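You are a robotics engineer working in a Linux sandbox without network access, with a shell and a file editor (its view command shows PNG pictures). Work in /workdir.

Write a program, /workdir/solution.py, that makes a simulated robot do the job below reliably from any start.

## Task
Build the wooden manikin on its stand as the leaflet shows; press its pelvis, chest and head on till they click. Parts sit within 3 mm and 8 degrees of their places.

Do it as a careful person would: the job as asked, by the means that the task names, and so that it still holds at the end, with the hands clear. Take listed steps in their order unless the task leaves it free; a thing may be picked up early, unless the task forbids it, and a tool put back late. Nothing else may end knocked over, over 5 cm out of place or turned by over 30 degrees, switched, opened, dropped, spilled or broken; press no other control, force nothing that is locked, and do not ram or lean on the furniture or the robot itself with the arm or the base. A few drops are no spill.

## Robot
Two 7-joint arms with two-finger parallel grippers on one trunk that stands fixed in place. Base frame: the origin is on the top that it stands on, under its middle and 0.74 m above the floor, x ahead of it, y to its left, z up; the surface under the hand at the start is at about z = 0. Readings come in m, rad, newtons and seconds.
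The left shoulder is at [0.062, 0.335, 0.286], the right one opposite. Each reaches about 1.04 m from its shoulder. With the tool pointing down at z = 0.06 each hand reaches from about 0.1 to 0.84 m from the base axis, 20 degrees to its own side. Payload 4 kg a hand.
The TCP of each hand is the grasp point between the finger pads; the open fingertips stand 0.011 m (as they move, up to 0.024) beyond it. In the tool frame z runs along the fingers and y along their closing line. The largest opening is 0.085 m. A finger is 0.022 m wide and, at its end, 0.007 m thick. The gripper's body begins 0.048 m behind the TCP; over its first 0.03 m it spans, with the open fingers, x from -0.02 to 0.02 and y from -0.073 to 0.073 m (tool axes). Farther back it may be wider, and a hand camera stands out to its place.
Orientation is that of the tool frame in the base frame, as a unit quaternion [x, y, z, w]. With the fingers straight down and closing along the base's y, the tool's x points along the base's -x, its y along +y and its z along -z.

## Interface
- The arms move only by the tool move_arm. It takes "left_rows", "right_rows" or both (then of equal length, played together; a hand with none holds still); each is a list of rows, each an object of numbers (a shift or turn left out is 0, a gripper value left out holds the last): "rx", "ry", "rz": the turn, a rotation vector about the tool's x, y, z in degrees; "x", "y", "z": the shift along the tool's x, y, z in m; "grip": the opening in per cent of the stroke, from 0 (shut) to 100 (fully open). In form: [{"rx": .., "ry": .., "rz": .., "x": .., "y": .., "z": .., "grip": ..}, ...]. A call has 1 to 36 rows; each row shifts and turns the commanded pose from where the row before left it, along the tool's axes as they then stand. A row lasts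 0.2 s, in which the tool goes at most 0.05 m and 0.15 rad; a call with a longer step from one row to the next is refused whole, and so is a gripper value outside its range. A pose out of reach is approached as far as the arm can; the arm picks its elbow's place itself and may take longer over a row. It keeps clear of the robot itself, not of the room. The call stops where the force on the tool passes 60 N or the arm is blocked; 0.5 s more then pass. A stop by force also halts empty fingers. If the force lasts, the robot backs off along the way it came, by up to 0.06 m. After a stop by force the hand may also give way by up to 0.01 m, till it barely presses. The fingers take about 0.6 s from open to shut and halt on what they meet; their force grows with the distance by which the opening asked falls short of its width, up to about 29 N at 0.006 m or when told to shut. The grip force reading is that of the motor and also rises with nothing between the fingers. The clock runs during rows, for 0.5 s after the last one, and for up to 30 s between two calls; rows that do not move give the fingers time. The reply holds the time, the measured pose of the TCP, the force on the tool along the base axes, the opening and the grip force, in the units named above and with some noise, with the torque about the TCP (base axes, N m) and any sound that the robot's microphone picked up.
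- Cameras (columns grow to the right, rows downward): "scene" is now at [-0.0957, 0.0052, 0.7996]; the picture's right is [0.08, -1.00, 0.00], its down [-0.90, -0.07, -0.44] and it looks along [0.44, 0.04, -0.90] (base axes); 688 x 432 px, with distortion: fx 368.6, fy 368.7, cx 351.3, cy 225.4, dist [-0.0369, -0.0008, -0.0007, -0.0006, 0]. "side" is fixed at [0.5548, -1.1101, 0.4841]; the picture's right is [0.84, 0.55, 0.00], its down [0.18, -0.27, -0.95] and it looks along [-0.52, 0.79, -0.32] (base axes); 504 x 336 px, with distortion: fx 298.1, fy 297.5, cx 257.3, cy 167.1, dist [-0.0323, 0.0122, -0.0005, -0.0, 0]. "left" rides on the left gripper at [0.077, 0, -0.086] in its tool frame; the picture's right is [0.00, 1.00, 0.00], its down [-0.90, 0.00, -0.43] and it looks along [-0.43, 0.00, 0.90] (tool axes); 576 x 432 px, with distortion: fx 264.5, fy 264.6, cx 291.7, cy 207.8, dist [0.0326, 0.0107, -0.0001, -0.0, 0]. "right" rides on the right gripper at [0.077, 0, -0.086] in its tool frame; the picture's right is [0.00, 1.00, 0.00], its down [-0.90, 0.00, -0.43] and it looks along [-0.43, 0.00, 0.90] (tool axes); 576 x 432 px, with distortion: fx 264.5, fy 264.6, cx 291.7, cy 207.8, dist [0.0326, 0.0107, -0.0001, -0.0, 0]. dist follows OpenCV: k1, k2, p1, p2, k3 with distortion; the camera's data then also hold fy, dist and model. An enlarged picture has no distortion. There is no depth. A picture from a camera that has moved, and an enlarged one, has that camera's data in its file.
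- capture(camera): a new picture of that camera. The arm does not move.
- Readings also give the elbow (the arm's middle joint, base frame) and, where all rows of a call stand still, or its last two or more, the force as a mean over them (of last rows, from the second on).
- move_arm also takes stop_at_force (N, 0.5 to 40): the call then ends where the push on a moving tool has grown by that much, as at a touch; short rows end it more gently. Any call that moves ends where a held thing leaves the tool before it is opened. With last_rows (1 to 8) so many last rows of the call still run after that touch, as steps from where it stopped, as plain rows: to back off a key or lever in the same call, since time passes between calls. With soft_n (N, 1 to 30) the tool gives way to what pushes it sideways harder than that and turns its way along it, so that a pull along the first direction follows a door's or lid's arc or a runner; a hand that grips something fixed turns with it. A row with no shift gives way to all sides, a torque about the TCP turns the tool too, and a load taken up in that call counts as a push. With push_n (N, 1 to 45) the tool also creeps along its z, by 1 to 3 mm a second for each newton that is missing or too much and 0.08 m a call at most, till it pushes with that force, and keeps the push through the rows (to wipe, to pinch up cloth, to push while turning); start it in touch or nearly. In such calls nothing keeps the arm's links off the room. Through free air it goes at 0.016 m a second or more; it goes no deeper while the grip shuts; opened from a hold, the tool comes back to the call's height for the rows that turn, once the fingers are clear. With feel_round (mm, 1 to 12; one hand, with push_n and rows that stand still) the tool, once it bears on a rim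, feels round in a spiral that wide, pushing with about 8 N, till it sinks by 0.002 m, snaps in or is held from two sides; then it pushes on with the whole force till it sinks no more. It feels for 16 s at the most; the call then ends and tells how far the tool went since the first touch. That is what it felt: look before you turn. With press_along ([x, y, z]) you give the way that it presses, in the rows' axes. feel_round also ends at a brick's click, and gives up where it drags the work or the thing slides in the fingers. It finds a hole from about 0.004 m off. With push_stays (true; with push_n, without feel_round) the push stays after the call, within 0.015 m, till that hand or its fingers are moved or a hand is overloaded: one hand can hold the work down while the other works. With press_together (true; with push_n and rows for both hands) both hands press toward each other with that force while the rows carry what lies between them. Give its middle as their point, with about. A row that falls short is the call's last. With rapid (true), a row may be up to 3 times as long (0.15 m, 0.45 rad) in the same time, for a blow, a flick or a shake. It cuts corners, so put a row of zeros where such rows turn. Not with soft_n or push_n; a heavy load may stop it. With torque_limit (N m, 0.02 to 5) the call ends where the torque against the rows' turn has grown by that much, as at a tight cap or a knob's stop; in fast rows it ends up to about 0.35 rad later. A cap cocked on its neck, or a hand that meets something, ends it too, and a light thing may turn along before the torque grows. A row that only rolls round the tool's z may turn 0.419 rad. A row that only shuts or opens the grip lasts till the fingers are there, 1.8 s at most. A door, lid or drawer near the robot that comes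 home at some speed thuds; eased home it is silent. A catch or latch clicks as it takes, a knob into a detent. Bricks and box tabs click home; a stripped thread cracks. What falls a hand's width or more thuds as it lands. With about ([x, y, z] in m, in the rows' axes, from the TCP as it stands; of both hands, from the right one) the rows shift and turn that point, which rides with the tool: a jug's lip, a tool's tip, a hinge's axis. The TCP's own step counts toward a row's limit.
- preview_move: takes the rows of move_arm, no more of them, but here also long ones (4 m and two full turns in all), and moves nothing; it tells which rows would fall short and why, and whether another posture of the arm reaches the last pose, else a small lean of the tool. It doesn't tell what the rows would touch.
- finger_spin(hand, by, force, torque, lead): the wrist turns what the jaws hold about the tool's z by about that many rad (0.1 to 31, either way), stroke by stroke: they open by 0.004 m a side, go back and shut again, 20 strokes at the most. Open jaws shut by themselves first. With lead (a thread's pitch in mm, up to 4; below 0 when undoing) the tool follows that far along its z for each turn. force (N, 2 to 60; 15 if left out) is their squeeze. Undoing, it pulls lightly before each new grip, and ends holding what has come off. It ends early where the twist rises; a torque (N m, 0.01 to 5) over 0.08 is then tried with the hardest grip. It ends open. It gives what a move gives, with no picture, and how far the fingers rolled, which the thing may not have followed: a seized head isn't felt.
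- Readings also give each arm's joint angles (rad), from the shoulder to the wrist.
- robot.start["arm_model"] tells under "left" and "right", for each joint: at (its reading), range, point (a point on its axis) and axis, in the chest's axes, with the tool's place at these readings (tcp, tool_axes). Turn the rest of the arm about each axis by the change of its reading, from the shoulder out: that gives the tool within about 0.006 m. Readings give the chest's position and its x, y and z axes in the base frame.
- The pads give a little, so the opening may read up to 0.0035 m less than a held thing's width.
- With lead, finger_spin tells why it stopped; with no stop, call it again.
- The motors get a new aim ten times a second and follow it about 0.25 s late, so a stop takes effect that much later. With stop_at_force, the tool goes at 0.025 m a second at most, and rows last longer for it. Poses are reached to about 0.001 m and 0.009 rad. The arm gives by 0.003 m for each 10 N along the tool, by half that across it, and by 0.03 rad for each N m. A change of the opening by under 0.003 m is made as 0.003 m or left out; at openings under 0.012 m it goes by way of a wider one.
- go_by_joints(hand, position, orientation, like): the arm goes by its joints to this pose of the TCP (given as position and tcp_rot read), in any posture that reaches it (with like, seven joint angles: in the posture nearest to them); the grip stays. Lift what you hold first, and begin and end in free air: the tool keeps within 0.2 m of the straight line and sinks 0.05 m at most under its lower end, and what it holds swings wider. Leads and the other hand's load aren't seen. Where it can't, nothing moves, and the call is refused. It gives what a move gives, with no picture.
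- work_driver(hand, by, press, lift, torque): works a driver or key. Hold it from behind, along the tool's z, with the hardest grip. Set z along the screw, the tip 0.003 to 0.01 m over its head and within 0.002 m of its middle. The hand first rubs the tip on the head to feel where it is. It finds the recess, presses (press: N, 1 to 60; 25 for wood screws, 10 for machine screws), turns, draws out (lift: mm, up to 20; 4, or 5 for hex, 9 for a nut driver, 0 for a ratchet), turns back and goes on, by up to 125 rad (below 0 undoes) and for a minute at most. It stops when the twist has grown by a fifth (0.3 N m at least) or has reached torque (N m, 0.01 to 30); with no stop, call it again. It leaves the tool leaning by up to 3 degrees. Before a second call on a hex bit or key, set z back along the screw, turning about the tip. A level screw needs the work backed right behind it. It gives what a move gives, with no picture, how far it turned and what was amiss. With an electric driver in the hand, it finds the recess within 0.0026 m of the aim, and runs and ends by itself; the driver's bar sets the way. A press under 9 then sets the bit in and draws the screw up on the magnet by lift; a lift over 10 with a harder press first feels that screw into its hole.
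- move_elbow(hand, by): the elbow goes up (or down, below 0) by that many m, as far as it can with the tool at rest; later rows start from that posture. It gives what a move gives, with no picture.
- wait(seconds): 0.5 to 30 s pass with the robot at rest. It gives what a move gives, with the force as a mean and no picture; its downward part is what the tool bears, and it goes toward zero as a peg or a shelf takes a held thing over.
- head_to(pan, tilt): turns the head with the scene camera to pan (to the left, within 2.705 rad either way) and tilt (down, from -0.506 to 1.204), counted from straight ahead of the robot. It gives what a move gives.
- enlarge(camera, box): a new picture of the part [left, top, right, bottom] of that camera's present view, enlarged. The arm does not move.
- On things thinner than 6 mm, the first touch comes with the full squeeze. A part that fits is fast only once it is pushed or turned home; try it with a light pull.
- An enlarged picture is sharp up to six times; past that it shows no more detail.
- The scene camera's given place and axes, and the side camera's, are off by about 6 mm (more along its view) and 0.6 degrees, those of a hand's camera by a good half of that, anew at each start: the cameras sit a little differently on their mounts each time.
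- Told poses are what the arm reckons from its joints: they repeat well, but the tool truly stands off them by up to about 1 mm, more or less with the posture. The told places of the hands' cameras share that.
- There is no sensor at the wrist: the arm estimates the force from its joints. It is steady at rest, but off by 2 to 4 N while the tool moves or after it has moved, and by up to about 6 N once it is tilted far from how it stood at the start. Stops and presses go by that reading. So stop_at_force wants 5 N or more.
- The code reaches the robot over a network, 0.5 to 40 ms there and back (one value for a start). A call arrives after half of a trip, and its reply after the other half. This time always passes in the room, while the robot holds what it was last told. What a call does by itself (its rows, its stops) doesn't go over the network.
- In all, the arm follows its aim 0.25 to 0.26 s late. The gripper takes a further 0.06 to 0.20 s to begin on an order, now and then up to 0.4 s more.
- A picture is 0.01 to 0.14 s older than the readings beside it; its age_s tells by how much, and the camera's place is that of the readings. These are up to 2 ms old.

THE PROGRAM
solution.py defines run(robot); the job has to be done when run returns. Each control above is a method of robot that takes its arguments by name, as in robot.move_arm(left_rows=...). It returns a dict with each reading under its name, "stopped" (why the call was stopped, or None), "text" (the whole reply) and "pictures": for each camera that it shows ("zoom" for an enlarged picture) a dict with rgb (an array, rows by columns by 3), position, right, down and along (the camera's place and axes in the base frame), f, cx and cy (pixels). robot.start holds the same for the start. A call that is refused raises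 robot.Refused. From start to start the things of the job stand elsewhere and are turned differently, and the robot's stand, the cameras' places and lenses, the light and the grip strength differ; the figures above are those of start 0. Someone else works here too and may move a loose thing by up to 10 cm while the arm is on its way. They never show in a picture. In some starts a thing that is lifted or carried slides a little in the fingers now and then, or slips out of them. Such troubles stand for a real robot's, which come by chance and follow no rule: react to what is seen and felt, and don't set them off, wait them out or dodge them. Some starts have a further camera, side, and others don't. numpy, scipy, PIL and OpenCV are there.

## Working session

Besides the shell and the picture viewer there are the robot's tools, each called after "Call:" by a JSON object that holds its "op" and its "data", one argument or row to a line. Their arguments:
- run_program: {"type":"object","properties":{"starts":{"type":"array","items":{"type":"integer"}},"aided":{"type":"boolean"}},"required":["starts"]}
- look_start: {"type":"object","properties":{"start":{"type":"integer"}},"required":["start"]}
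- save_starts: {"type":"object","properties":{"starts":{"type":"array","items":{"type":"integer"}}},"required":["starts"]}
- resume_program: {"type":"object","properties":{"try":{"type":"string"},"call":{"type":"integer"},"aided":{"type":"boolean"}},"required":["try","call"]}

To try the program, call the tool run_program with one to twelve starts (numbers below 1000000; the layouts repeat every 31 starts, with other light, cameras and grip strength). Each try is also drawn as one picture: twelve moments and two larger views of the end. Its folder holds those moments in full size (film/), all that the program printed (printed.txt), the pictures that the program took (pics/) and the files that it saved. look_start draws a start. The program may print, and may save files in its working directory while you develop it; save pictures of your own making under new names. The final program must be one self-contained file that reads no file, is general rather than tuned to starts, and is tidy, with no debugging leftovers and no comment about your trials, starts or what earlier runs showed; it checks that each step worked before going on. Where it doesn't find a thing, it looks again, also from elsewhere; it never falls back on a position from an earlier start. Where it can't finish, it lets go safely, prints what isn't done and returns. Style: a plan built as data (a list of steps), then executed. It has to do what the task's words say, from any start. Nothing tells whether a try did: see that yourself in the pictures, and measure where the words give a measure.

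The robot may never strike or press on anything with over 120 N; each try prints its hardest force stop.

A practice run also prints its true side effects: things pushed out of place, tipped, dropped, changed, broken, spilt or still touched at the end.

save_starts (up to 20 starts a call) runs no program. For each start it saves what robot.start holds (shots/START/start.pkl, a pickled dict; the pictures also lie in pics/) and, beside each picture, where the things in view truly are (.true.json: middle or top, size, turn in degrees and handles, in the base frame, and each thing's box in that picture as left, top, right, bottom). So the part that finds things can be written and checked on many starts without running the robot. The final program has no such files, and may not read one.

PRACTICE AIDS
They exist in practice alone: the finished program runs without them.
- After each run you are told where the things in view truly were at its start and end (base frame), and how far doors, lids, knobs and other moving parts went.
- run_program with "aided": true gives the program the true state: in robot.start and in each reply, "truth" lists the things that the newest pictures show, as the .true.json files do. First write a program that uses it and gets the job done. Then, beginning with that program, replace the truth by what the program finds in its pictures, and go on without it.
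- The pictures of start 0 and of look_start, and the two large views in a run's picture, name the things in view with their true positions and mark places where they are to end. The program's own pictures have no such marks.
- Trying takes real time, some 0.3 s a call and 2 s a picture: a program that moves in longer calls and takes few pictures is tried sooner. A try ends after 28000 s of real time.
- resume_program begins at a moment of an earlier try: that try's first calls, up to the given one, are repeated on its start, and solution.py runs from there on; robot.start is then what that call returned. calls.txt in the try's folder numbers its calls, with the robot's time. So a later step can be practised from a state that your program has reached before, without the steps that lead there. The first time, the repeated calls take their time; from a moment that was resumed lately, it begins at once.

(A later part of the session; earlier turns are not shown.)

View /workdir/tmp/m.png

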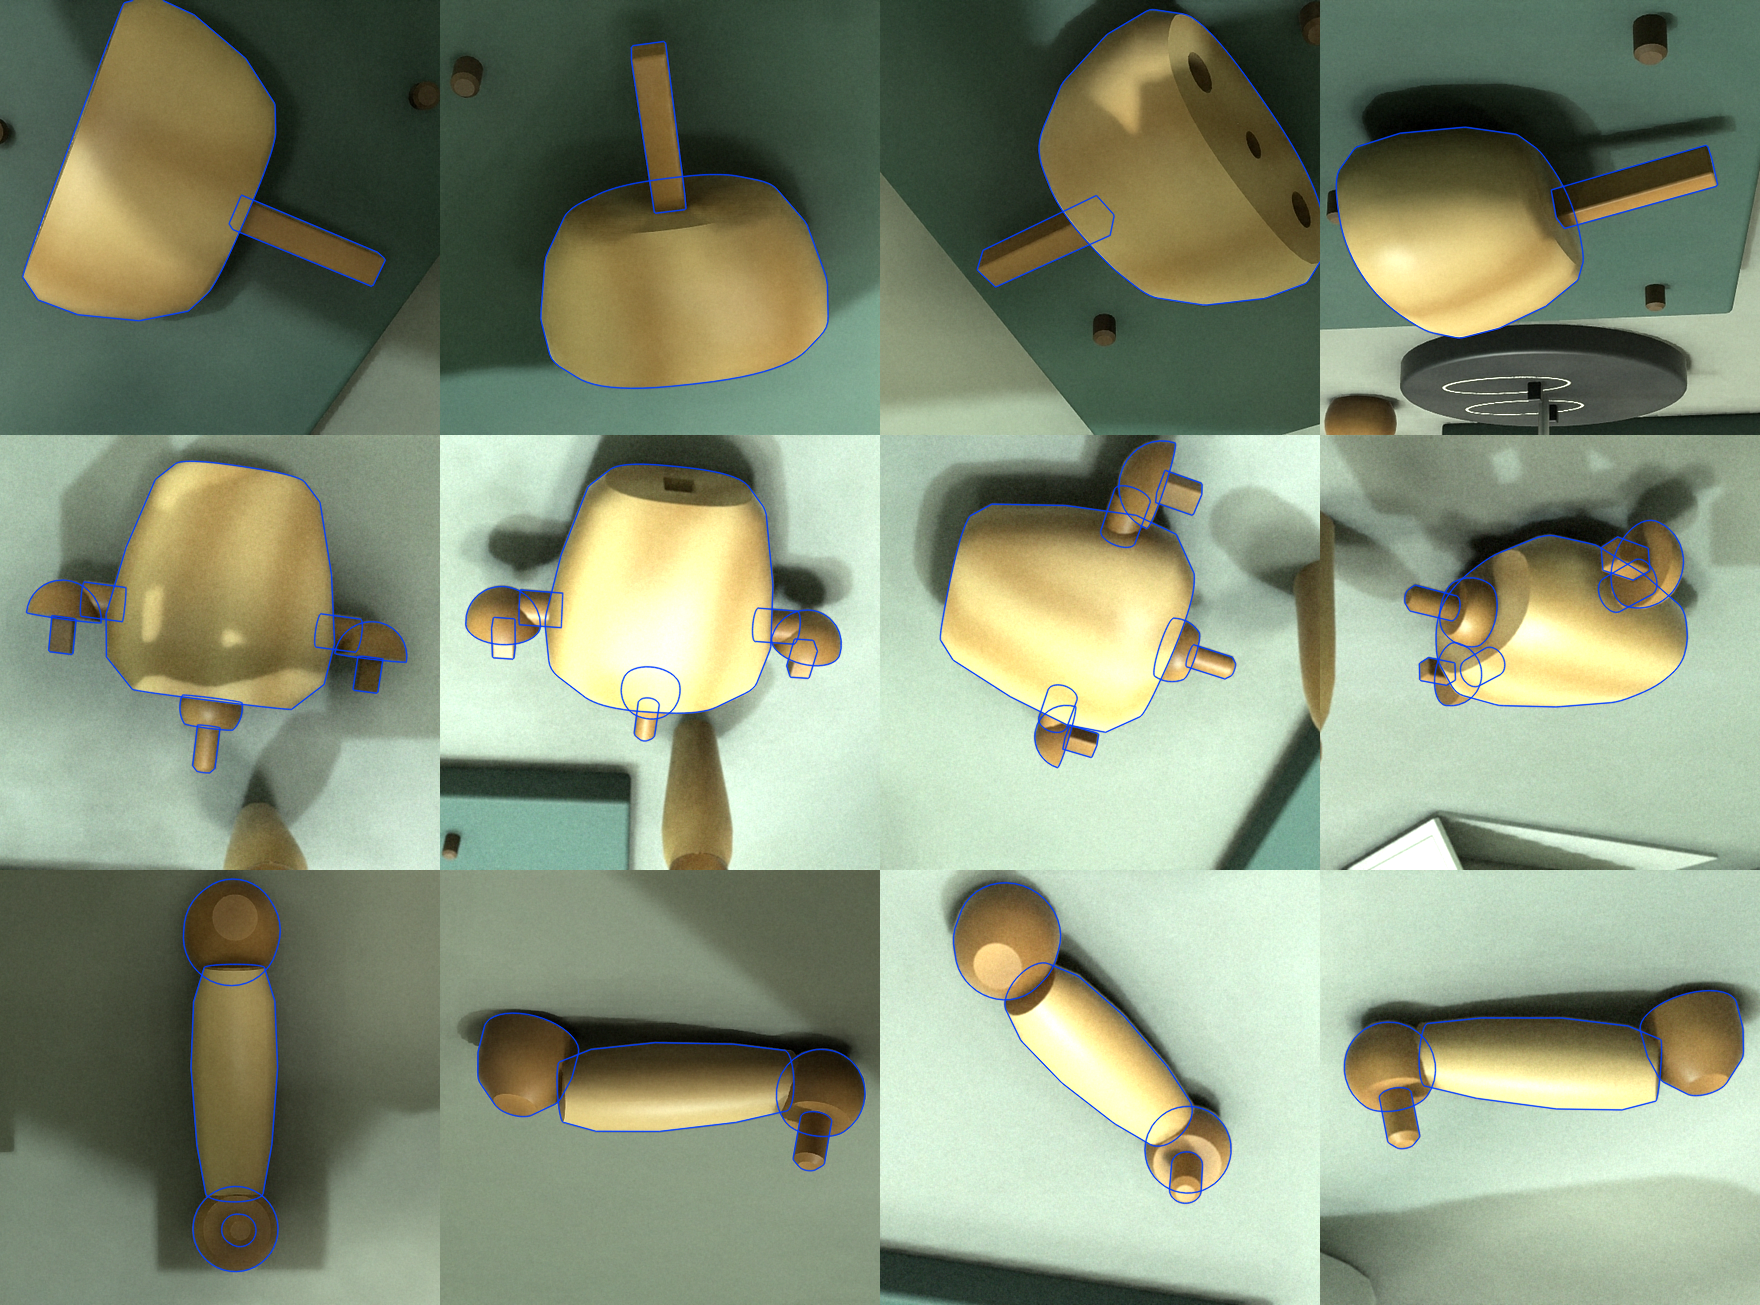

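```bash
cd /workdir; ls; ls dev tmp runs; cat dev/a_base.py
```

```text
dev
pics
runs
shots
solution.py
start0
tmp
dev:
__pycache__
a_base.py
collect.py
kin_tmp.py
shapefit.py
x0.py

runs:
002_start0
003_start0
004_start0
005_start0
006_start0

tmp:
a.png
b.png
ba.py
ba2.py
c.png
f1.py
f2.py
m.png
m2.png
mont.py
show.py
show2.py
t1.py
"""Builds the wooden manikin on its stand, as the leaflet shows."""
from dataclasses import dataclass, field

import cv2
import numpy as np
from scipy import ndimage
from scipy.optimize import least_squares
from scipy.spatial import cKDTree
from scipy.spatial.transform import Rotation

MM = 0.001
DEG = np.pi / 180
EX, EY, EZ = np.eye(3)
HANDS = ("left", "right")


# ---------------------------------------------------------------- geometry

def unit(v):
    v = np.asarray(v, float)
    return v / np.maximum(np.linalg.norm(v, axis=-1, keepdims=True), 1e-12)


def norm(v):
    return np.linalg.norm(v, axis=-1)


def rot(axis, angle):
    """Rotation matrices about unit axes; both arguments may be batches."""
    axis, angle = np.asarray(axis, float), np.asarray(angle, float)[..., None, None]
    cross = np.cross(np.eye(3), axis[..., None, :])
    return np.eye(3) + np.sin(angle) * cross + (1 - np.cos(angle)) * (cross @ cross)


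def rot_from(vector):
    return rot(unit(vector), norm(vector))


def rot_vector(matrix):
    return Rotation.from_matrix(matrix).as_rotvec()


def frame(rotation=np.eye(3), position=(0, 0, 0)):
    """Homogeneous transforms; both arguments may be batches."""
    rotation, position = np.asarray(rotation, float), np.asarray(position, float)
    out = np.zeros(np.broadcast_shapes(rotation.shape[:-2], position.shape[:-1]) + (4, 4))
    out[..., :3, :3], out[..., :3, 3], out[..., 3, 3] = rotation, position, 1
    return out


def shift(vector):
    return frame(position=vector)


def inverse(pose):
    back = np.swapaxes(pose[..., :3, :3], -1, -2)
    return frame(back, -(back @ pose[..., :3, 3:])[..., 0])


def apply(pose, points):
    return np.asarray(points) @ np.swapaxes(pose[..., :3, :3], -1, -2) + pose[..., None, :3, 3]


def place(pose, point):
    return pose[..., :3, :3] @ np.asarray(point, float) + pose[..., :3, 3]


def nudged(pose, step):
    """The pose shifted by step[:3] and turned about its own origin by step[3:], in the outer axes."""
    return frame(rot_from(step[3:]) @ pose[:3, :3], pose[:3, 3] + step[:3])


def offset(pose, start):
    """The step that nudges start into pose."""
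    return np.r_[pose[:3, 3] - start[:3, 3], rot_vector(pose[:3, :3] @ start[:3, :3].T)]


def wrap(angle):
    return (angle + np.pi) % (2 * np.pi) - np.pi


def angle_between(a, b):
    return np.arccos(np.clip(np.sum(unit(a) * unit(b), axis=-1), -1, 1))


def line_of(start, end, step=0.01, turn=3 * DEG):
    """Poses along the straight line from start to end, without start."""
    way = offset(end, start)
    count = max(1, int(np.ceil(max(norm(way[:3]) / step, norm(way[3:]) / turn) - 1e-9)))
    return np.array([nudged(start, way * (i + 1) / count) for i in range(count)])
```

```bash
cd /workdir; cat dev/kin_tmp.py; cat dev/collect.py
```

```text
from a_base import *
class Chain:
    """Kinematics of one arm, from the model that the robot gives."""

    def __init__(self, model, chest):
        self.low, self.high = np.array(model["range"]).T
        points, axes = apply(chest, model["point"]), unit(model["axis"]) @ chest[:3, :3].T
        self.points, self.axes = np.zeros((7, 3)), np.zeros((7, 3))
        undo = np.eye(4)
        for i, reading in enumerate(model["at"]):
            self.points[i], self.axes[i] = place(undo, points[i]), undo[:3, :3] @ axes[i]
            back = rot(axes[i], -reading)
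            undo = undo @ frame(back, points[i] - back @ points[i])
        tool = frame(Rotation.from_matrix(np.array(model["tool_axes"]).T).as_matrix(), model["tcp"])
        self.tool = undo @ chest @ tool
        self.shoulder = np.r_[self.points[0, :2], self.points[1, 2]]
        self.upper, self.fore, self.wrist = np.diff(np.r_[self.points[[1, 3, 5], 2], self.tool[2, 3]])
        self.signs = np.sign(self.axes[:, 1] + self.axes[:, 2])

    def forward(self, q):
        """Tool poses, joint points and joint axes for a batch of postures."""
        pose = np.broadcast_to(np.eye(4), q.shape[:-1] + (4, 4))
        points, axes = [], []
        for i in range(7):
            points.append(place(pose, self.points[i]))
            axes.append(pose[..., :3, :3] @ self.axes[i])
            turn = rot(self.axes[i], q[..., i])
            pose = pose @ frame(turn, self.points[i] - turn @ self.points[i])
        return pose @ self.tool, np.stack(points, -2), np.stack(axes, -2)

    def postures(self, tools, swivels):
        """Closed-form postures (poses, choices, 7) for the given elbow swivels; NaN where out of reach."""
        def split(m, sign):
            return (np.arctan2(sign * m[..., 1, 2], sign * m[..., 0, 2]), sign * np.arccos(np.clip(m[..., 2, 2], -1, 1)),
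                    np.arctan2(sign * m[..., 2, 1], -sign * m[..., 2, 0]))
        reach = tools[:, :3, 3] - self.wrist * tools[:, :3, 2] - self.shoulder
        cosine = (norm(reach) ** 2 - self.upper ** 2 - self.fore ** 2) / (2 * self.upper * self.fore)
        elbow = np.where(np.abs(cosine) < 1, np.arccos(np.clip(cosine, -1, 1)), np.nan)
        lean = angle_between(reach, EZ) - np.arctan2(self.fore * np.sin(elbow), self.upper + self.fore * np.cos(elbow))
        upright = rot(EZ, np.arctan2(reach[:, 1], reach[:, 0])) @ rot(EY, lean)
        upper = rot(unit(reach)[:, None], swivels) @ upright[:, None]
        wrist = np.swapaxes(upper @ rot(EY, elbow)[:, None], -1, -2) @ (tools[:, None, :3, :3] @ self.tool[:3, :3].T)
        elbow = np.broadcast_to(elbow[:, None], upper.shape[:2])
        found = [np.stack(split(upper, a) + (elbow,) + split(wrist, b), -1) for a in (1, -1) for b in (1, -1)]
        return np.concatenate(found, 1) * self.signs

    def solve(self, tools, q, rounds=3):
        """The postures next to q that reach the poses, and by how much they miss them."""
        for i in range(rounds + 1):
            now, points, axes = self.forward(q)
            spin = np.cross(now[..., :3, :3], tools[..., :3, :3], axis=-2).sum(-1) / 2
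            miss = np.concatenate([tools[..., :3, 3] - now[..., :3, 3], 0.3 * spin], -1)
            if i == rounds:
                return q, norm(miss)
            rate = np.concatenate([np.cross(axes, now[..., None, :3, 3] - points), 0.3 * axes], -1)
            square = np.swapaxes(rate, -1, -2) @ rate + 1e-4 * np.eye(6)
            q = q + np.clip((rate @ np.linalg.solve(square, miss[..., None]))[..., 0], -0.4, 0.4)

    def slack(self, q):
        """How far the postures are from the nearest joint limit."""
        return np.nan_to_num(np.minimum(q - self.low, self.high - q).min(-1), nan=-1)
from kin_tmp import *
import pickle,time
np.set_printoptions(precision=3,suppress=True,linewidth=200)
CAM=frame(np.array([[0,1,0],[-0.9028,0,-0.43],[-0.43,0,0.9028]]).T,[0.077,0,-0.086])
HS=np.array([[0,s*0.047,0.0,0.017] for s in (1,-1)]+[[0,s*0.055,-0.03,0.025] for s in (1,-1)]+[[0,s*0.045,-0.065,0.035] for s in (1,-1)]+[[0,0,-0.09,0.045],[0.08,0,-0.1,0.03],[0.05,0,-0.12,0.03],[0,0,-0.15,0.07],[0,0,-0.2,0.05],[0,0,-0.25,0.05],[0,0,-0.31,0.06]])
class Rig:
    def __init__(s,robot,things,stand):
        s.robot=robot; s.r=robot.start; st=robot.start
        s.ch={h:Chain(st['arm_model'][h],frame(np.array(st['chest axes']).T,st['chest position'])) for h in HANDS}
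        pts=[]
        for t in things:
            if 'leaflet' in t['name']:
                c=t['centre']
                for a in np.linspace(0,1,20):
                    for b in np.linspace(-.23,.23,30): pts.append([c[0]-0.11+a*0.14,c[1]+b,a*0.28])
                continue
            r=max(t['size'][:2]+([t['size'][2]] if t['tilt']>30 else []))/2
            for z in np.linspace(0,t['foot_top_z'][1],6):
                for a in np.linspace(0,6.28,12): pts.append([t['centre'][0]+r*np.cos(a),t['centre'][1]+r*np.sin(a),z])
        pts+=[[*stand,z] for z in np.linspace(0,0.18,30)]
        pts+=[[x-z*0.1,y,z] for z in np.linspace(0,0.9,40) for x in (-0.06,0.05) for y in (-0.05,0.05)]
        pts+=[[x,y,0.16+max(0,x-0.45)*1.2] for x in np.linspace(0,0.6,20) for y in np.linspace(stand[1]-0.52,stand[1]-1.0,20)]
        pts+=[[0.70,y,z] for y in np.linspace(-1,1.2,100) for z in np.linspace(0,1,45)]
        s.tree=cKDTree(pts); s.log=[]
    def q(s,h): return np.array(s.r[h+'_joint angles'])
    def pose(s,h): return frame(Rotation.from_quat(s.r[h+'_tcp_rot']).as_matrix(),s.r[h+'_position'])
    def spheres(s,h,Q):
        T,P,_=s.ch[h].forward(Q)
        a=np.linspace(0,1,7)[:,None]
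        C=np.concatenate([apply(T,HS[:,:3]),P[:,None,3]*(1-a)+P[:,None,5]*a,P[:,None,1]*(1-a)+P[:,None,3]*a],1)
        return C,np.r_[HS[:,3],[0.055]*7,[0.065]*7]
    def clear(s,h,Q):
        C,R=s.spheres(h,Q)
        d=np.minimum(s.tree.query(C,distance_upper_bound=0.12)[0],C[...,2]-0.025)-R
        o='left' if h=='right' else 'right'
        Co,Ro=s.spheres(o,s.q(o)[None]); Co=Co[0]
        cols=np.array([[0.06,y,z] for y in (0.33,-0.33) for z in np.linspace(0.03,0.28,6)])
        d2=(norm(C[:,:,None]-Co)-R[:,None]-Ro).min((1,2))-0.02
        d3=(norm(C[:,:13,None]-cols)-R[:13,None]-0.06).min((1,2))
        return np.minimum(np.minimum(d.min(1),d2),d3)
    def seg(s,h,a,b):
        n=int(np.abs(a-b).max()/0.03)+2
        Q=np.linspace(a,b,n)
        if s.clear(h,Q).min()<0.005: return False
        p=s.ch[h].forward(Q)[0][:,:3,3]
        return p[:,2].min()>min(p[0,2],p[-1,2])-0.04 and norm(p-np.linspace(p[0],p[-1],n)).max()<0.17
    def ik(s,h,T):
        Q=s.ch[h].postures(T[None],np.radians(np.arange(-50,51,10)))[0]
        Q=Q[s.ch[h].slack(Q)>0.08]
        Q=Q[(Q[:,1]>0)|(abs(Q[:,0])<2)]
        if not len(Q): return Q
        Q,e=s.ch[h].solve(T,Q); Q=Q[(e<1e-3)&(s.ch[h].slack(Q)>0.05)]
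        if not len(Q): return Q
        Q=Q[s.clear(h,Q)>0.012]
        return Q[np.argsort(norm(Q-s.q(h)))]
    def go(s,h,T):
        Q=s.ik(h,T)
        if not len(Q): return False
        q0=s.q(h); rng=np.random.default_rng(0); path=None
        for q in Q[:3]:
            if s.seg(h,q0,q): path=[q]; break
        for i in range(150):
            if path: break
            q=Q[i%min(3,len(Q))]; m=(q+q0)/2+rng.normal(0,0.3,7)
            if s.ch[h].slack(m)>0.1 and s.seg(h,q0,m) and s.seg(h,m,q): path=[m,q]
        if not path: print('no path'); return False
        for q in path:
            P=s.ch[h].forward(q)[0]
            try: s.r=s.robot.go_by_joints(hand=h,position=P[:3,3].tolist(),orientation=Rotation.from_matrix(P[:3,:3]).as_quat().tolist(),like=q.tolist())
            except s.robot.Refused as e: print('refused',e); return False
            print(h,s.r['t'],s.r['stopped'],'dq',np.abs(s.q(h)-q).max().round(3),(offset(s.pose(h),P)*1000).round(1))
        s.r=s.robot.wait(seconds=0.5)
        return True
    def shot(s,h,tag,target=None,size=None,cam=None):
        cam=cam or h
        if target is None: p=s.robot.capture(camera=cam)['pictures'][cam]
        else:
            b=s.robot.start['pictures'][cam]; Cm=s.pose(cam)@CAM
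            v=place(inverse(Cm),target); x=v[:2]/v[2]; x=x*(1+b['dist'][0]*x@x if 0 else 1+b['dist'][0]*(x@x)); u=x*b['f']+[b['cx'],b['cy']]
            hh=max(35,size/2/v[2]*b['f'])
            box=[int(u[0]-hh),int(u[1]-hh),int(u[0]+hh),int(u[1]+hh)]
            try: p=s.robot.enlarge(camera=cam,box=box)['pictures']['zoom']
            except s.robot.Refused as e: print('refused',e); return
        s.log.append(dict(tag=tag,hand=cam,pic=p,r={k:v for k,v in s.r.items() if k not in('pictures','text')}))
    def view(s,h,target,az,el,dist,pitch=0,roll=0):
        d=-np.array([np.cos(az*DEG)*np.cos(el*DEG),np.sin(az*DEG)*np.cos(el*DEG),np.sin(el*DEG)])
        right=np.array([np.sin(az*DEG),-np.cos(az*DEG),0])
        R=np.c_[right,np.cross(d,right),d]@rot(EZ,roll*DEG)@rot(EX,-pitch*DEG)
        return s.go(h,frame(R,np.array(target)-d*dist)@inverse(CAM))
    def save(s): pickle.dump(s.log,open('log.pkl','wb'))
```

```bash
cd /workdir; cat dev/shapefit.py; cat tmp/f2.py; cat tmp/show.py tmp/mont.py
```

```text
import sys,pickle,time
sys.path.insert(0,'/workdir/tmp')
from mont import mont
from a_base import *
np.set_printoptions(precision=2,suppress=True,linewidth=200)
def told(p): return frame(Rotation.from_matrix(np.c_[p['right'],p['down'],p['along']]).as_matrix(),p['position'])
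XX={'left':np.array([-0.747,2.367,-5.906,-0.416,-5.826,5.121])*MM,'right':np.array([1.701,3.255,4.034,-8.439,-3.002,-2.196])*MM}
class V:
    def __init__(s,e,tint):
        p=e['pic']; s.rgb=p['rgb']; s.f=p['f']; s.c=np.array([p['cx'],p['cy']]); s.pose=told(p)@nudged(np.eye(4),XX[e['hand']])
        r,g,b=cv2.split(cv2.GaussianBlur(p['rgb'].astype(np.float32),(0,0),0.8))
        s.soft=np.clip((np.log((r+8)/(b+8))-tint-0.12)/0.32,0,1); s.lin=r-b*np.exp(tint+0.05)
    def project(s,P,pose=None):
        q=apply(inverse(s.pose if pose is None else pose),P); return q[...,:2]/q[...,2:]*s.f+s.c
def samp(im,g): return cv2.remap(im,g[...,0].astype(np.float32),g[...,1].astype(np.float32),cv2.INTER_LINEAR,borderMode=cv2.BORDER_REPLICATE)
def outline(v,pieces,sp=4,others=()):
    blocked=np.zeros(v.soft.shape,np.uint8); I0=[];I1=[];Tt=[];N=[];U=[];base=0;polys=[]
    for k,P in enumerate(list(pieces)+list(others)):
        uv=v.project(P); idx=cv2.convexHull(uv.astype(np.float32),returnPoints=False)[:,0]; poly=uv[idx]; polys.append(poly)
        cv2.fillConvexPoly(blocked,np.round(poly*16).astype(np.int32),1,shift=4)
        if k>=len(pieces): continue
        e=np.roll(poly,-1,0)-poly; l=norm(e); cum=np.r_[0,np.cumsum(l)]; a=np.arange(sp/2,cum[-1],sp); j=np.searchsorted(cum,a)-1; t=(a-cum[j])/l[j]
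        I0.append(idx[j]+base);I1.append(np.roll(idx,-1)[j]+base);Tt.append(t);N.append(np.c_[e[j,1],-e[j,0]]/l[j,None]);U.append(poly[j]+t[:,None]*e[j]); base+=len(P)
    I0,I1,Tt,N,U=map(np.concatenate,(I0,I1,Tt,N,U))
    ok=(samp(blocked,U[:,None]+N[:,None]*np.array([2.5,5])[:,None]).max(1)==0)&(U>5).all(1)&(U<np.array(blocked.shape[::-1])-6).all(1)
    return I0[ok],I1[ok],Tt[ok],N[ok],U[ok],polys
def edges(v,U,N,reach):
    st=np.arange(-reach-5,reach+5.1); g=U[:,None]+st[:,None]*N[:,None]
    so=samp(v.soft,g); li=samp(v.lin,g)
    drop=so[:,1:-5]-so[:,5:-1]; drop=drop[:,2:-2]
    k=np.argmax(drop-0.25*np.abs(st[5:-5])/reach,1); n=np.arange(len(U)); ok=drop[n,k]>0.4
    gr=li[:,:-2]-li[:,2:]   # centred on st[1:-1]
    w=k[:,None]+4+np.arange(-3,4); m=w[n,np.argmax(gr[n[:,None],w],1)]
    a,b,c=gr[n,m-1],gr[n,m],gr[n,m+1]
    d=st[1:-1][m]+np.clip(0.5*(a-c)/np.minimum(a-2*b+c,-1e-6),-1,1)
    return d,ok&(b>3)
def lathe(profile,sy=1,n=40):
    a=np.arange(n)*2*np.pi/n; p=np.array(profile,float)
    return np.stack([p[:,1:2]*np.cos(a),p[:,1:2]*np.sin(a)*sy,p[:,:1]+0*a],-1).reshape(-1,3)
def ball(z,r,lo,hi,n=9):
    t=np.linspace(np.arcsin(np.clip((lo-z)/r,-1,1)),np.arcsin(np.clip((hi-z)/r,-1,1)),n); return lathe(np.c_[z+r*np.sin(t),r*np.cos(t)])
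def peg(z0,z1,r,c,rt): return lathe([(z0,r),(z1-c,r),(z1,rt)])
def bar(z0,z1,h): return np.array([[x,y,z] for x in(-h,h) for y in (-h,h) for z in (z0,z1)],float)
_cache={}
def load(run,tag,skip=()):
    if run not in _cache: _cache[run]=pickle.load(open(f'/workdir/runs/{run}/log.pkl','rb'))
    return [V(e,0.04) for i,e in enumerate(_cache[run]) if e['tag']==tag and i not in skip]
def fit(shape,par,sets,fixed=(),sig=1.5,sched=(25,15,10,6,4,3,3,3,3),upright=False,out='/workdir/tmp/m.png',show=None,others=None,sigs={}):
    """sets: list of [views,pose]"""
    keys=[k for k in par if k not in fixed]; x0=np.array([par[k] for k in keys],float); x=x0.copy()
    S=np.array([sigs.get(k,sig) for k in keys])
    build=lambda x:[P*MM for P in shape(**{**par,**dict(zip(keys,x))})]
    views=[(v,j) for j,s in enumerate(sets) for v in s[0]]; dv=np.zeros((len(views),6)); base=[v.pose.copy() for v,_ in views]
    nk=len(keys); n=nk+6*len(sets)+6*len(views)
    for it,reach in enumerate(sched):
        P0=build(x); V0=np.concatenate(P0); dV=np.array([(np.concatenate(build(x+1e-3*e))-V0)/1e-3 for e in np.eye(nk)]).reshape(nk,len(V0),3)
        H=np.zeros((n,n));g=np.zeros(n);allr=[]
        for m,(v,j) in enumerate(views):
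            T=sets[j][1]
            I0,I1,t,N,U,_=outline(v,[apply(T,P) for P in P0],others=others or ())
            if len(U)<5: continue
            d,ok=edges(v,U,N,reach); I0,I1,t,N,U,d=[a[ok] for a in (I0,I1,t,N,U,d)]
            W=apply(T,V0[I0]*(1-t[:,None])+V0[I1]*t[:,None]); q=apply(inverse(v.pose),W)
            G=np.c_[N,-np.sum(N*q[:,:2],1)/q[:,2]]*(v.f/q[:,2:])@v.pose[:3,:3].T
            J=np.zeros((len(d),n))
            if it>=2: J[:,:nk]=np.einsum('kni,ni->nk',dV[:,I0]*(1-t[:,None])+dV[:,I1]*t[:,None],G@T[:3,:3])
            J[:,nk+6*j:nk+6*j+6]=np.c_[G,np.cross(W-T[:3,3],G)]
            o=nk+6*len(sets)+6*m; J[:,o:o+6]=-np.c_[G,np.cross(W-v.pose[:3,3],G)]
            sc=max(0.5,reach/5); w=1/(1+(d/sc)**2)/(sc*2)**2
            H+=J.T@(J*w[:,None]); g+=J.T@(w*d); allr.append(d)
        pr=np.r_[1/S**2,np.tile([1e4]*3+[1e10 if upright else 10]*2+[10],len(sets)),np.tile([1/0.0002**2]*3+[1/0.0003**2]*3,len(views))]
        g-=pr*np.r_[x-x0,np.zeros(6*len(sets)),dv.ravel()]
        s=np.linalg.solve(H+np.diag(pr),g); x+=s[:nk]
        for j in range(len(sets)): sets[j][1]=nudged(sets[j][1],s[nk+6*j:nk+6*j+6])
        dv+=s[nk+6*len(sets):].reshape(-1,6)
        for m,(v,j) in enumerate(views): v.pose=nudged(base[m],dv[m])
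    r=np.concatenate(allr); sd=np.sqrt(np.diag(np.linalg.inv(H+np.diag(pr))))
    print('n',len(r),'mad',np.median(abs(r)).round(3),'out',(abs(r)>1.5).mean().round(3),'dv',dv.std(0)*1000)
    print(', '.join(f'{k}={a:.2f}'+(f'({b:.1f})' if b>0.15 else '') for k,a,b in zip(keys,x,sd)))
    for s_ in sets: print('pose',s_[1][:3,3]*1000,Rotation.from_matrix(s_[1][:3,:3]).as_euler('ZYX',degrees=True),'low',min(apply(s_[1],P)[:,2].min() for P in build(x)).round(5)*1000)
    ims=[]
    for m,(v,j) in enumerate(views):
        if show is not None and m not in show: continue
        im=np.clip(v.rgb[:,:,::-1]*1.5,0,255).astype(np.uint8).copy()
        I0,I1,t,N,U,polys=outline(v,[apply(sets[j][1],P) for P in build(x)])
        for p in polys: cv2.polylines(im,[np.round(p*16).astype(np.int32)],True,(255,60,0),1,cv2.LINE_AA,4)
        ims.append(im[:,68:508])
    if out: mont(ims,min(4,len(ims)),out,1.0)
    return {**par,**dict(zip(keys,x))}
def prof(p,name,n): return [(p[f'{name}z{i}'],p[f'{name}r{i}']) for i in range(n)]
def unprof(name,l): return {k:v for i,(z,r) in enumerate(l) for k,v in((f'{name}z{i}',z),(f'{name}r{i}',r))}
def at(c,yaw=0,tilt=np.eye(3),mid=(0,0,0)):
    R=rot(EZ,yaw*DEG)@tilt; return frame(R,np.array(c)-R@np.array(mid)*MM)
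def loft(rings,e=2,n=64):
    a=np.arange(n)*2*np.pi/n; p=np.array(rings,float); c,s=np.cos(a),np.sin(a)
    c,s=np.sign(c)*abs(c)**(2/e),np.sign(s)*abs(s)**(2/e)
    return np.stack([p[:,1:2]*c,p[:,2:3]*s,p[:,:1]+0*a],-1).reshape(-1,3)
def rings(p,n,nm=''): return [(p[f'{nm}z{i}'],p[f'{nm}a{i}'],p[f'{nm}b{i}']) for i in range(n)]
def unrings(l,nm=''): return {k:v for i,(z,a,b) in enumerate(l) for k,v in((f'{nm}z{i}',z),(f'{nm}a{i}',a),(f'{nm}b{i}',b))}
def rbar(z0,z1,h,c):
    q=[(sx*a,sy*b) for sx in(1,-1) for sy in(1,-1) for a,b in((h,h-c),(h-c,h))]
    return np.array([[x,y,z] for x,y in q for z in (z0,z1-c)]+[[sx*(h-c),sy*(h-c),z1] for sx in(1,-1) for sy in(1,-1)],float)
import sys; sys.path.insert(0,'/workdir/dev')
from shapefit import *
Z=lambda n,nm='':{f'{nm}z{i}':2 for i in range(n)}
sch=(40,30,20,12,8,6,4,3,3,3,3,3,3,3)
print('head')
par=unprof('',[(0,6.4),(4,9.4),(12,12.7),(24,14.7),(33,13.7),(40,9.7),(43.3,4),(44,0.01)])
T=at([0.344,0.3945,0.014],0,rot(EZ,140*DEG)@rot(EY,80*DEG),(0,0,22))
fit(lambda **p:[lathe(prof(p,'',8))],par,[[load('004_start0','head'),T]],fixed=('z0','r7'),show=(0,4,11,14),out=None,sigs=Z(8),sched=sch)
print('pelvis')
par=dict(**unrings([(0,26,14),(4,29,16),(12,29,16),(23,26,15),(31,21,12.5),(33,17,11)]),e=2.4,h=2.9,c=0.4,top=63)
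T=at([0.288,0.2365,0.027],97,rot(EX,99*DEG),(0,0,31.5))
fit(lambda **p:[loft(rings(p,6),p['e']),rbar(p['z5'],p['top'],p['h'],p['c'])],par,[[load('004_start0','pelvis'),T]],fixed=('z0',),show=(0,2,5,9),out='tmp/a.png',sigs={**Z(6),'c':0.3},sched=sch)
print('chest')
def chest(**p):
    o=[loft(rings(p,6),p['e']),ball(p['nz'],p['nr'],p['z5'],p['nt']),peg(p['nt'],p['top'],p['pr'],p['pc'],p['pt'])]
    for s in (1,-1):
        o+=[ball(p['st']+p['sd'],p['sr'],p['st']+p['sd']-p['sr']*0.99,p['st'])+[s*p['sx'],0,0],rbar(p['st'],p['sp'],p['h'],p['c'])+[s*p['sx'],0,0],lathe([(s*24,p['ar']),(s*(p['sx']-4),p['ar'])])[:,[2,1,0]]+[0,0,p['az']]]
    return o
par=dict(**unrings([(0,16,11),(4,20,13),(20,25,16),(36,28,17),(46,27,16),(53,20,12)]),e=2.4,nz=55,nr=7.7,nt=60,top=71,pr=2.9,pc=1.2,pt=1.7,sx=38,st=38,sd=0,sr=9,sp=46.3,h=2.6,c=0.4,ar=4,az=33)
T=at([0.4302,-0.2547,0.0165],-97,rot(EX,84*DEG),(0,0,35.5))
fit(chest,par,[[load('005_start0','chest'),T]],fixed=('z0',),show=(0,3,7,9),out='tmp/b.png',sigs={**Z(6),'c':0.3},sched=sch)
print('upper')
def upper(**p):
    body=lathe(prof(p,'b',5))[:,[2,1,0]]@rot(EY,-p['ang']*DEG).T+[0,0,p['bh']]
    return [lathe(prof(p,'',5)),body,ball(p['ez'],p['er'],p['ez']-p['er']*0.99,p['et'],14)+[p['ex'],0,0],peg(p['et'],p['top'],p['pr'],p['pc'],p['pt'])+[p['ex'],0,0]]
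par=dict(**unprof('',[(0,8.5),(4,9),(9,8.3),(12.5,6.5),(15,4)]),**unprof('b',[(8,6),(14,7.6),(22,8),(38,7),(49,5.5)]),ang=-11,bh=8.5,ex=55,ez=-3.5,er=8,et=1,top=11,pr=2.9,pc=1.2,pt=1.7)
sets=[[load('004_start0','upper'),at([0.4313,0.2025,0.008],-179,rot(EY,-12*DEG),(27,0,1.5))],[load('005_start0','upper'),at([0.2322,-0.3077,0.0075],137,rot(EY,-12*DEG),(27,0,1.5))]]
fit(upper,par,sets,fixed=('z0',),show=(9,18,0,15),out='tmp/c.png',sigs={**Z(5),**Z(5,'b'),'ang':4},sched=sch)
cv2.imwrite('tmp/m.png',np.vstack([cv2.imread(f'tmp/{a}.png') for a in 'abc']))
import sys,pickle,cv2,numpy as np
sys.path.insert(0,'/workdir/tmp')
from mont import mont
L=pickle.load(open(sys.argv[1]+'/log.pkl','rb'))
tags=sys.argv[2].split(',')
ims=[]
for i,e in enumerate(L):
    if e['tag'] in tags:
        im=e['pic']['rgb'][:,:,::-1].copy()
        if len(sys.argv)>5: im=im[:,68:508].copy()
        cv2.putText(im,str(i),(5,25),0,0.8,(0,0,255),2); ims.append(im)
mont(ims,int(sys.argv[3]),'/workdir/tmp/m.png',float(sys.argv[4]))
import sys,cv2,numpy as np
def mont(files,cols,out,scale=1.0,size=None):
    ims=[cv2.imread(f) if isinstance(f,str) else f for f in files]
    if size is None: size=(int(max(i.shape[1] for i in ims)*scale),int(max(i.shape[0] for i in ims)*scale))
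    o=[]
    for i in ims:
        s=min(size[0]/i.shape[1],size[1]/i.shape[0])
        j=cv2.resize(i,(int(i.shape[1]*s),int(i.shape[0]*s)),interpolation=cv2.INTER_AREA if s<1 else cv2.INTER_CUBIC)
        c=np.zeros((size[1],size[0],3),np.uint8); c[:j.shape[0],:j.shape[1]]=j; o.append(c)
    while len(o)%cols: o.append(np.zeros_like(o[0]))
    cv2.imwrite(out,np.vstack([np.hstack(o[k:k+cols]) for k in range(0,len(o),cols)]))
if __name__=='__main__':
    mont(sys.argv[4:],int(sys.argv[2]),sys.argv[1],float(sys.argv[3]))
```

View /workdir/start0/pics/000_scene.png

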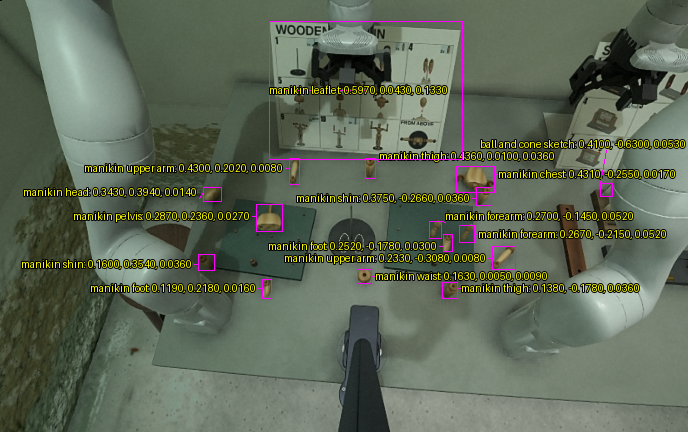

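```bash
cd /workdir; python tmp/show.py runs/005_start0 foot,forearm 7 0.5 c; cat solution.py
```

```text
import sys,json
sys.path.insert(0,'/workdir/dev')
from collect import *
def run(robot):
    things=json.load(open('/workdir/shots/0/pics/000_scene.true.json'))['things'][:15]
    g=Rig(robot,things,[0.25,0.04])
    park={'left':frame(rot(EZ,0.6)@rot(EY,np.pi),[0.3,0.65,0.35]),'right':frame(rot(EZ,-0.6)@rot(EY,np.pi),[0.35,-0.6,0.38])}
    rng=np.random.default_rng(1)
    def box(h,tag,b):
        p=robot.enlarge(camera=h,box=b)['pictures']['zoom']
        g.log.append(dict(tag=tag,hand=h,pic=p,r={k:v for k,v in g.r.items() if k not in('pictures','text')}))
    for h,o in (('left','right'),('right','left')):
        g.go(o,park[o])
        n=0
        while n<14:
            az=rng.uniform(110,250); el=rng.uniform(40,75); roll=rng.choice([0,0,60,-60,120,-120])
            T0=None
            if not g.view(h,[0.52,0.04,0.05]+rng.uniform(-1,1,3)*[0.03,0.08,0],az,el,rng.uniform(0.24,0.4),rng.uniform(5,20),roll): continue
            g.shot(h,'calz',[0.53,0.04,0.06],0.2); n+=1
            T=g.pose(h)
            for i in range(10):
                if g.go(h,nudged(T,np.r_[unit(rng.normal(size=3))*0.1,0,0,0])): g.shot(h,'calz',[0.53,0.04,0.06],0.2); break
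        g.go(h,frame(rot(EY,np.pi),[0.3,0.0,0.33]))
        for o in (100,70,40,15,100):
            g.r=robot.move_arm(**{h+'_rows':[{'grip':o}]}); g.r=robot.wait(seconds=0.5)
            box(h,'fing',[140,200,440,420])
            w=int(o*1.15)
            box(h,'fingz',[290-w-50,215,290-w+50,305]);box(h,'fingz',[290+w-50,215,290+w+50,305])
    g.save()
```

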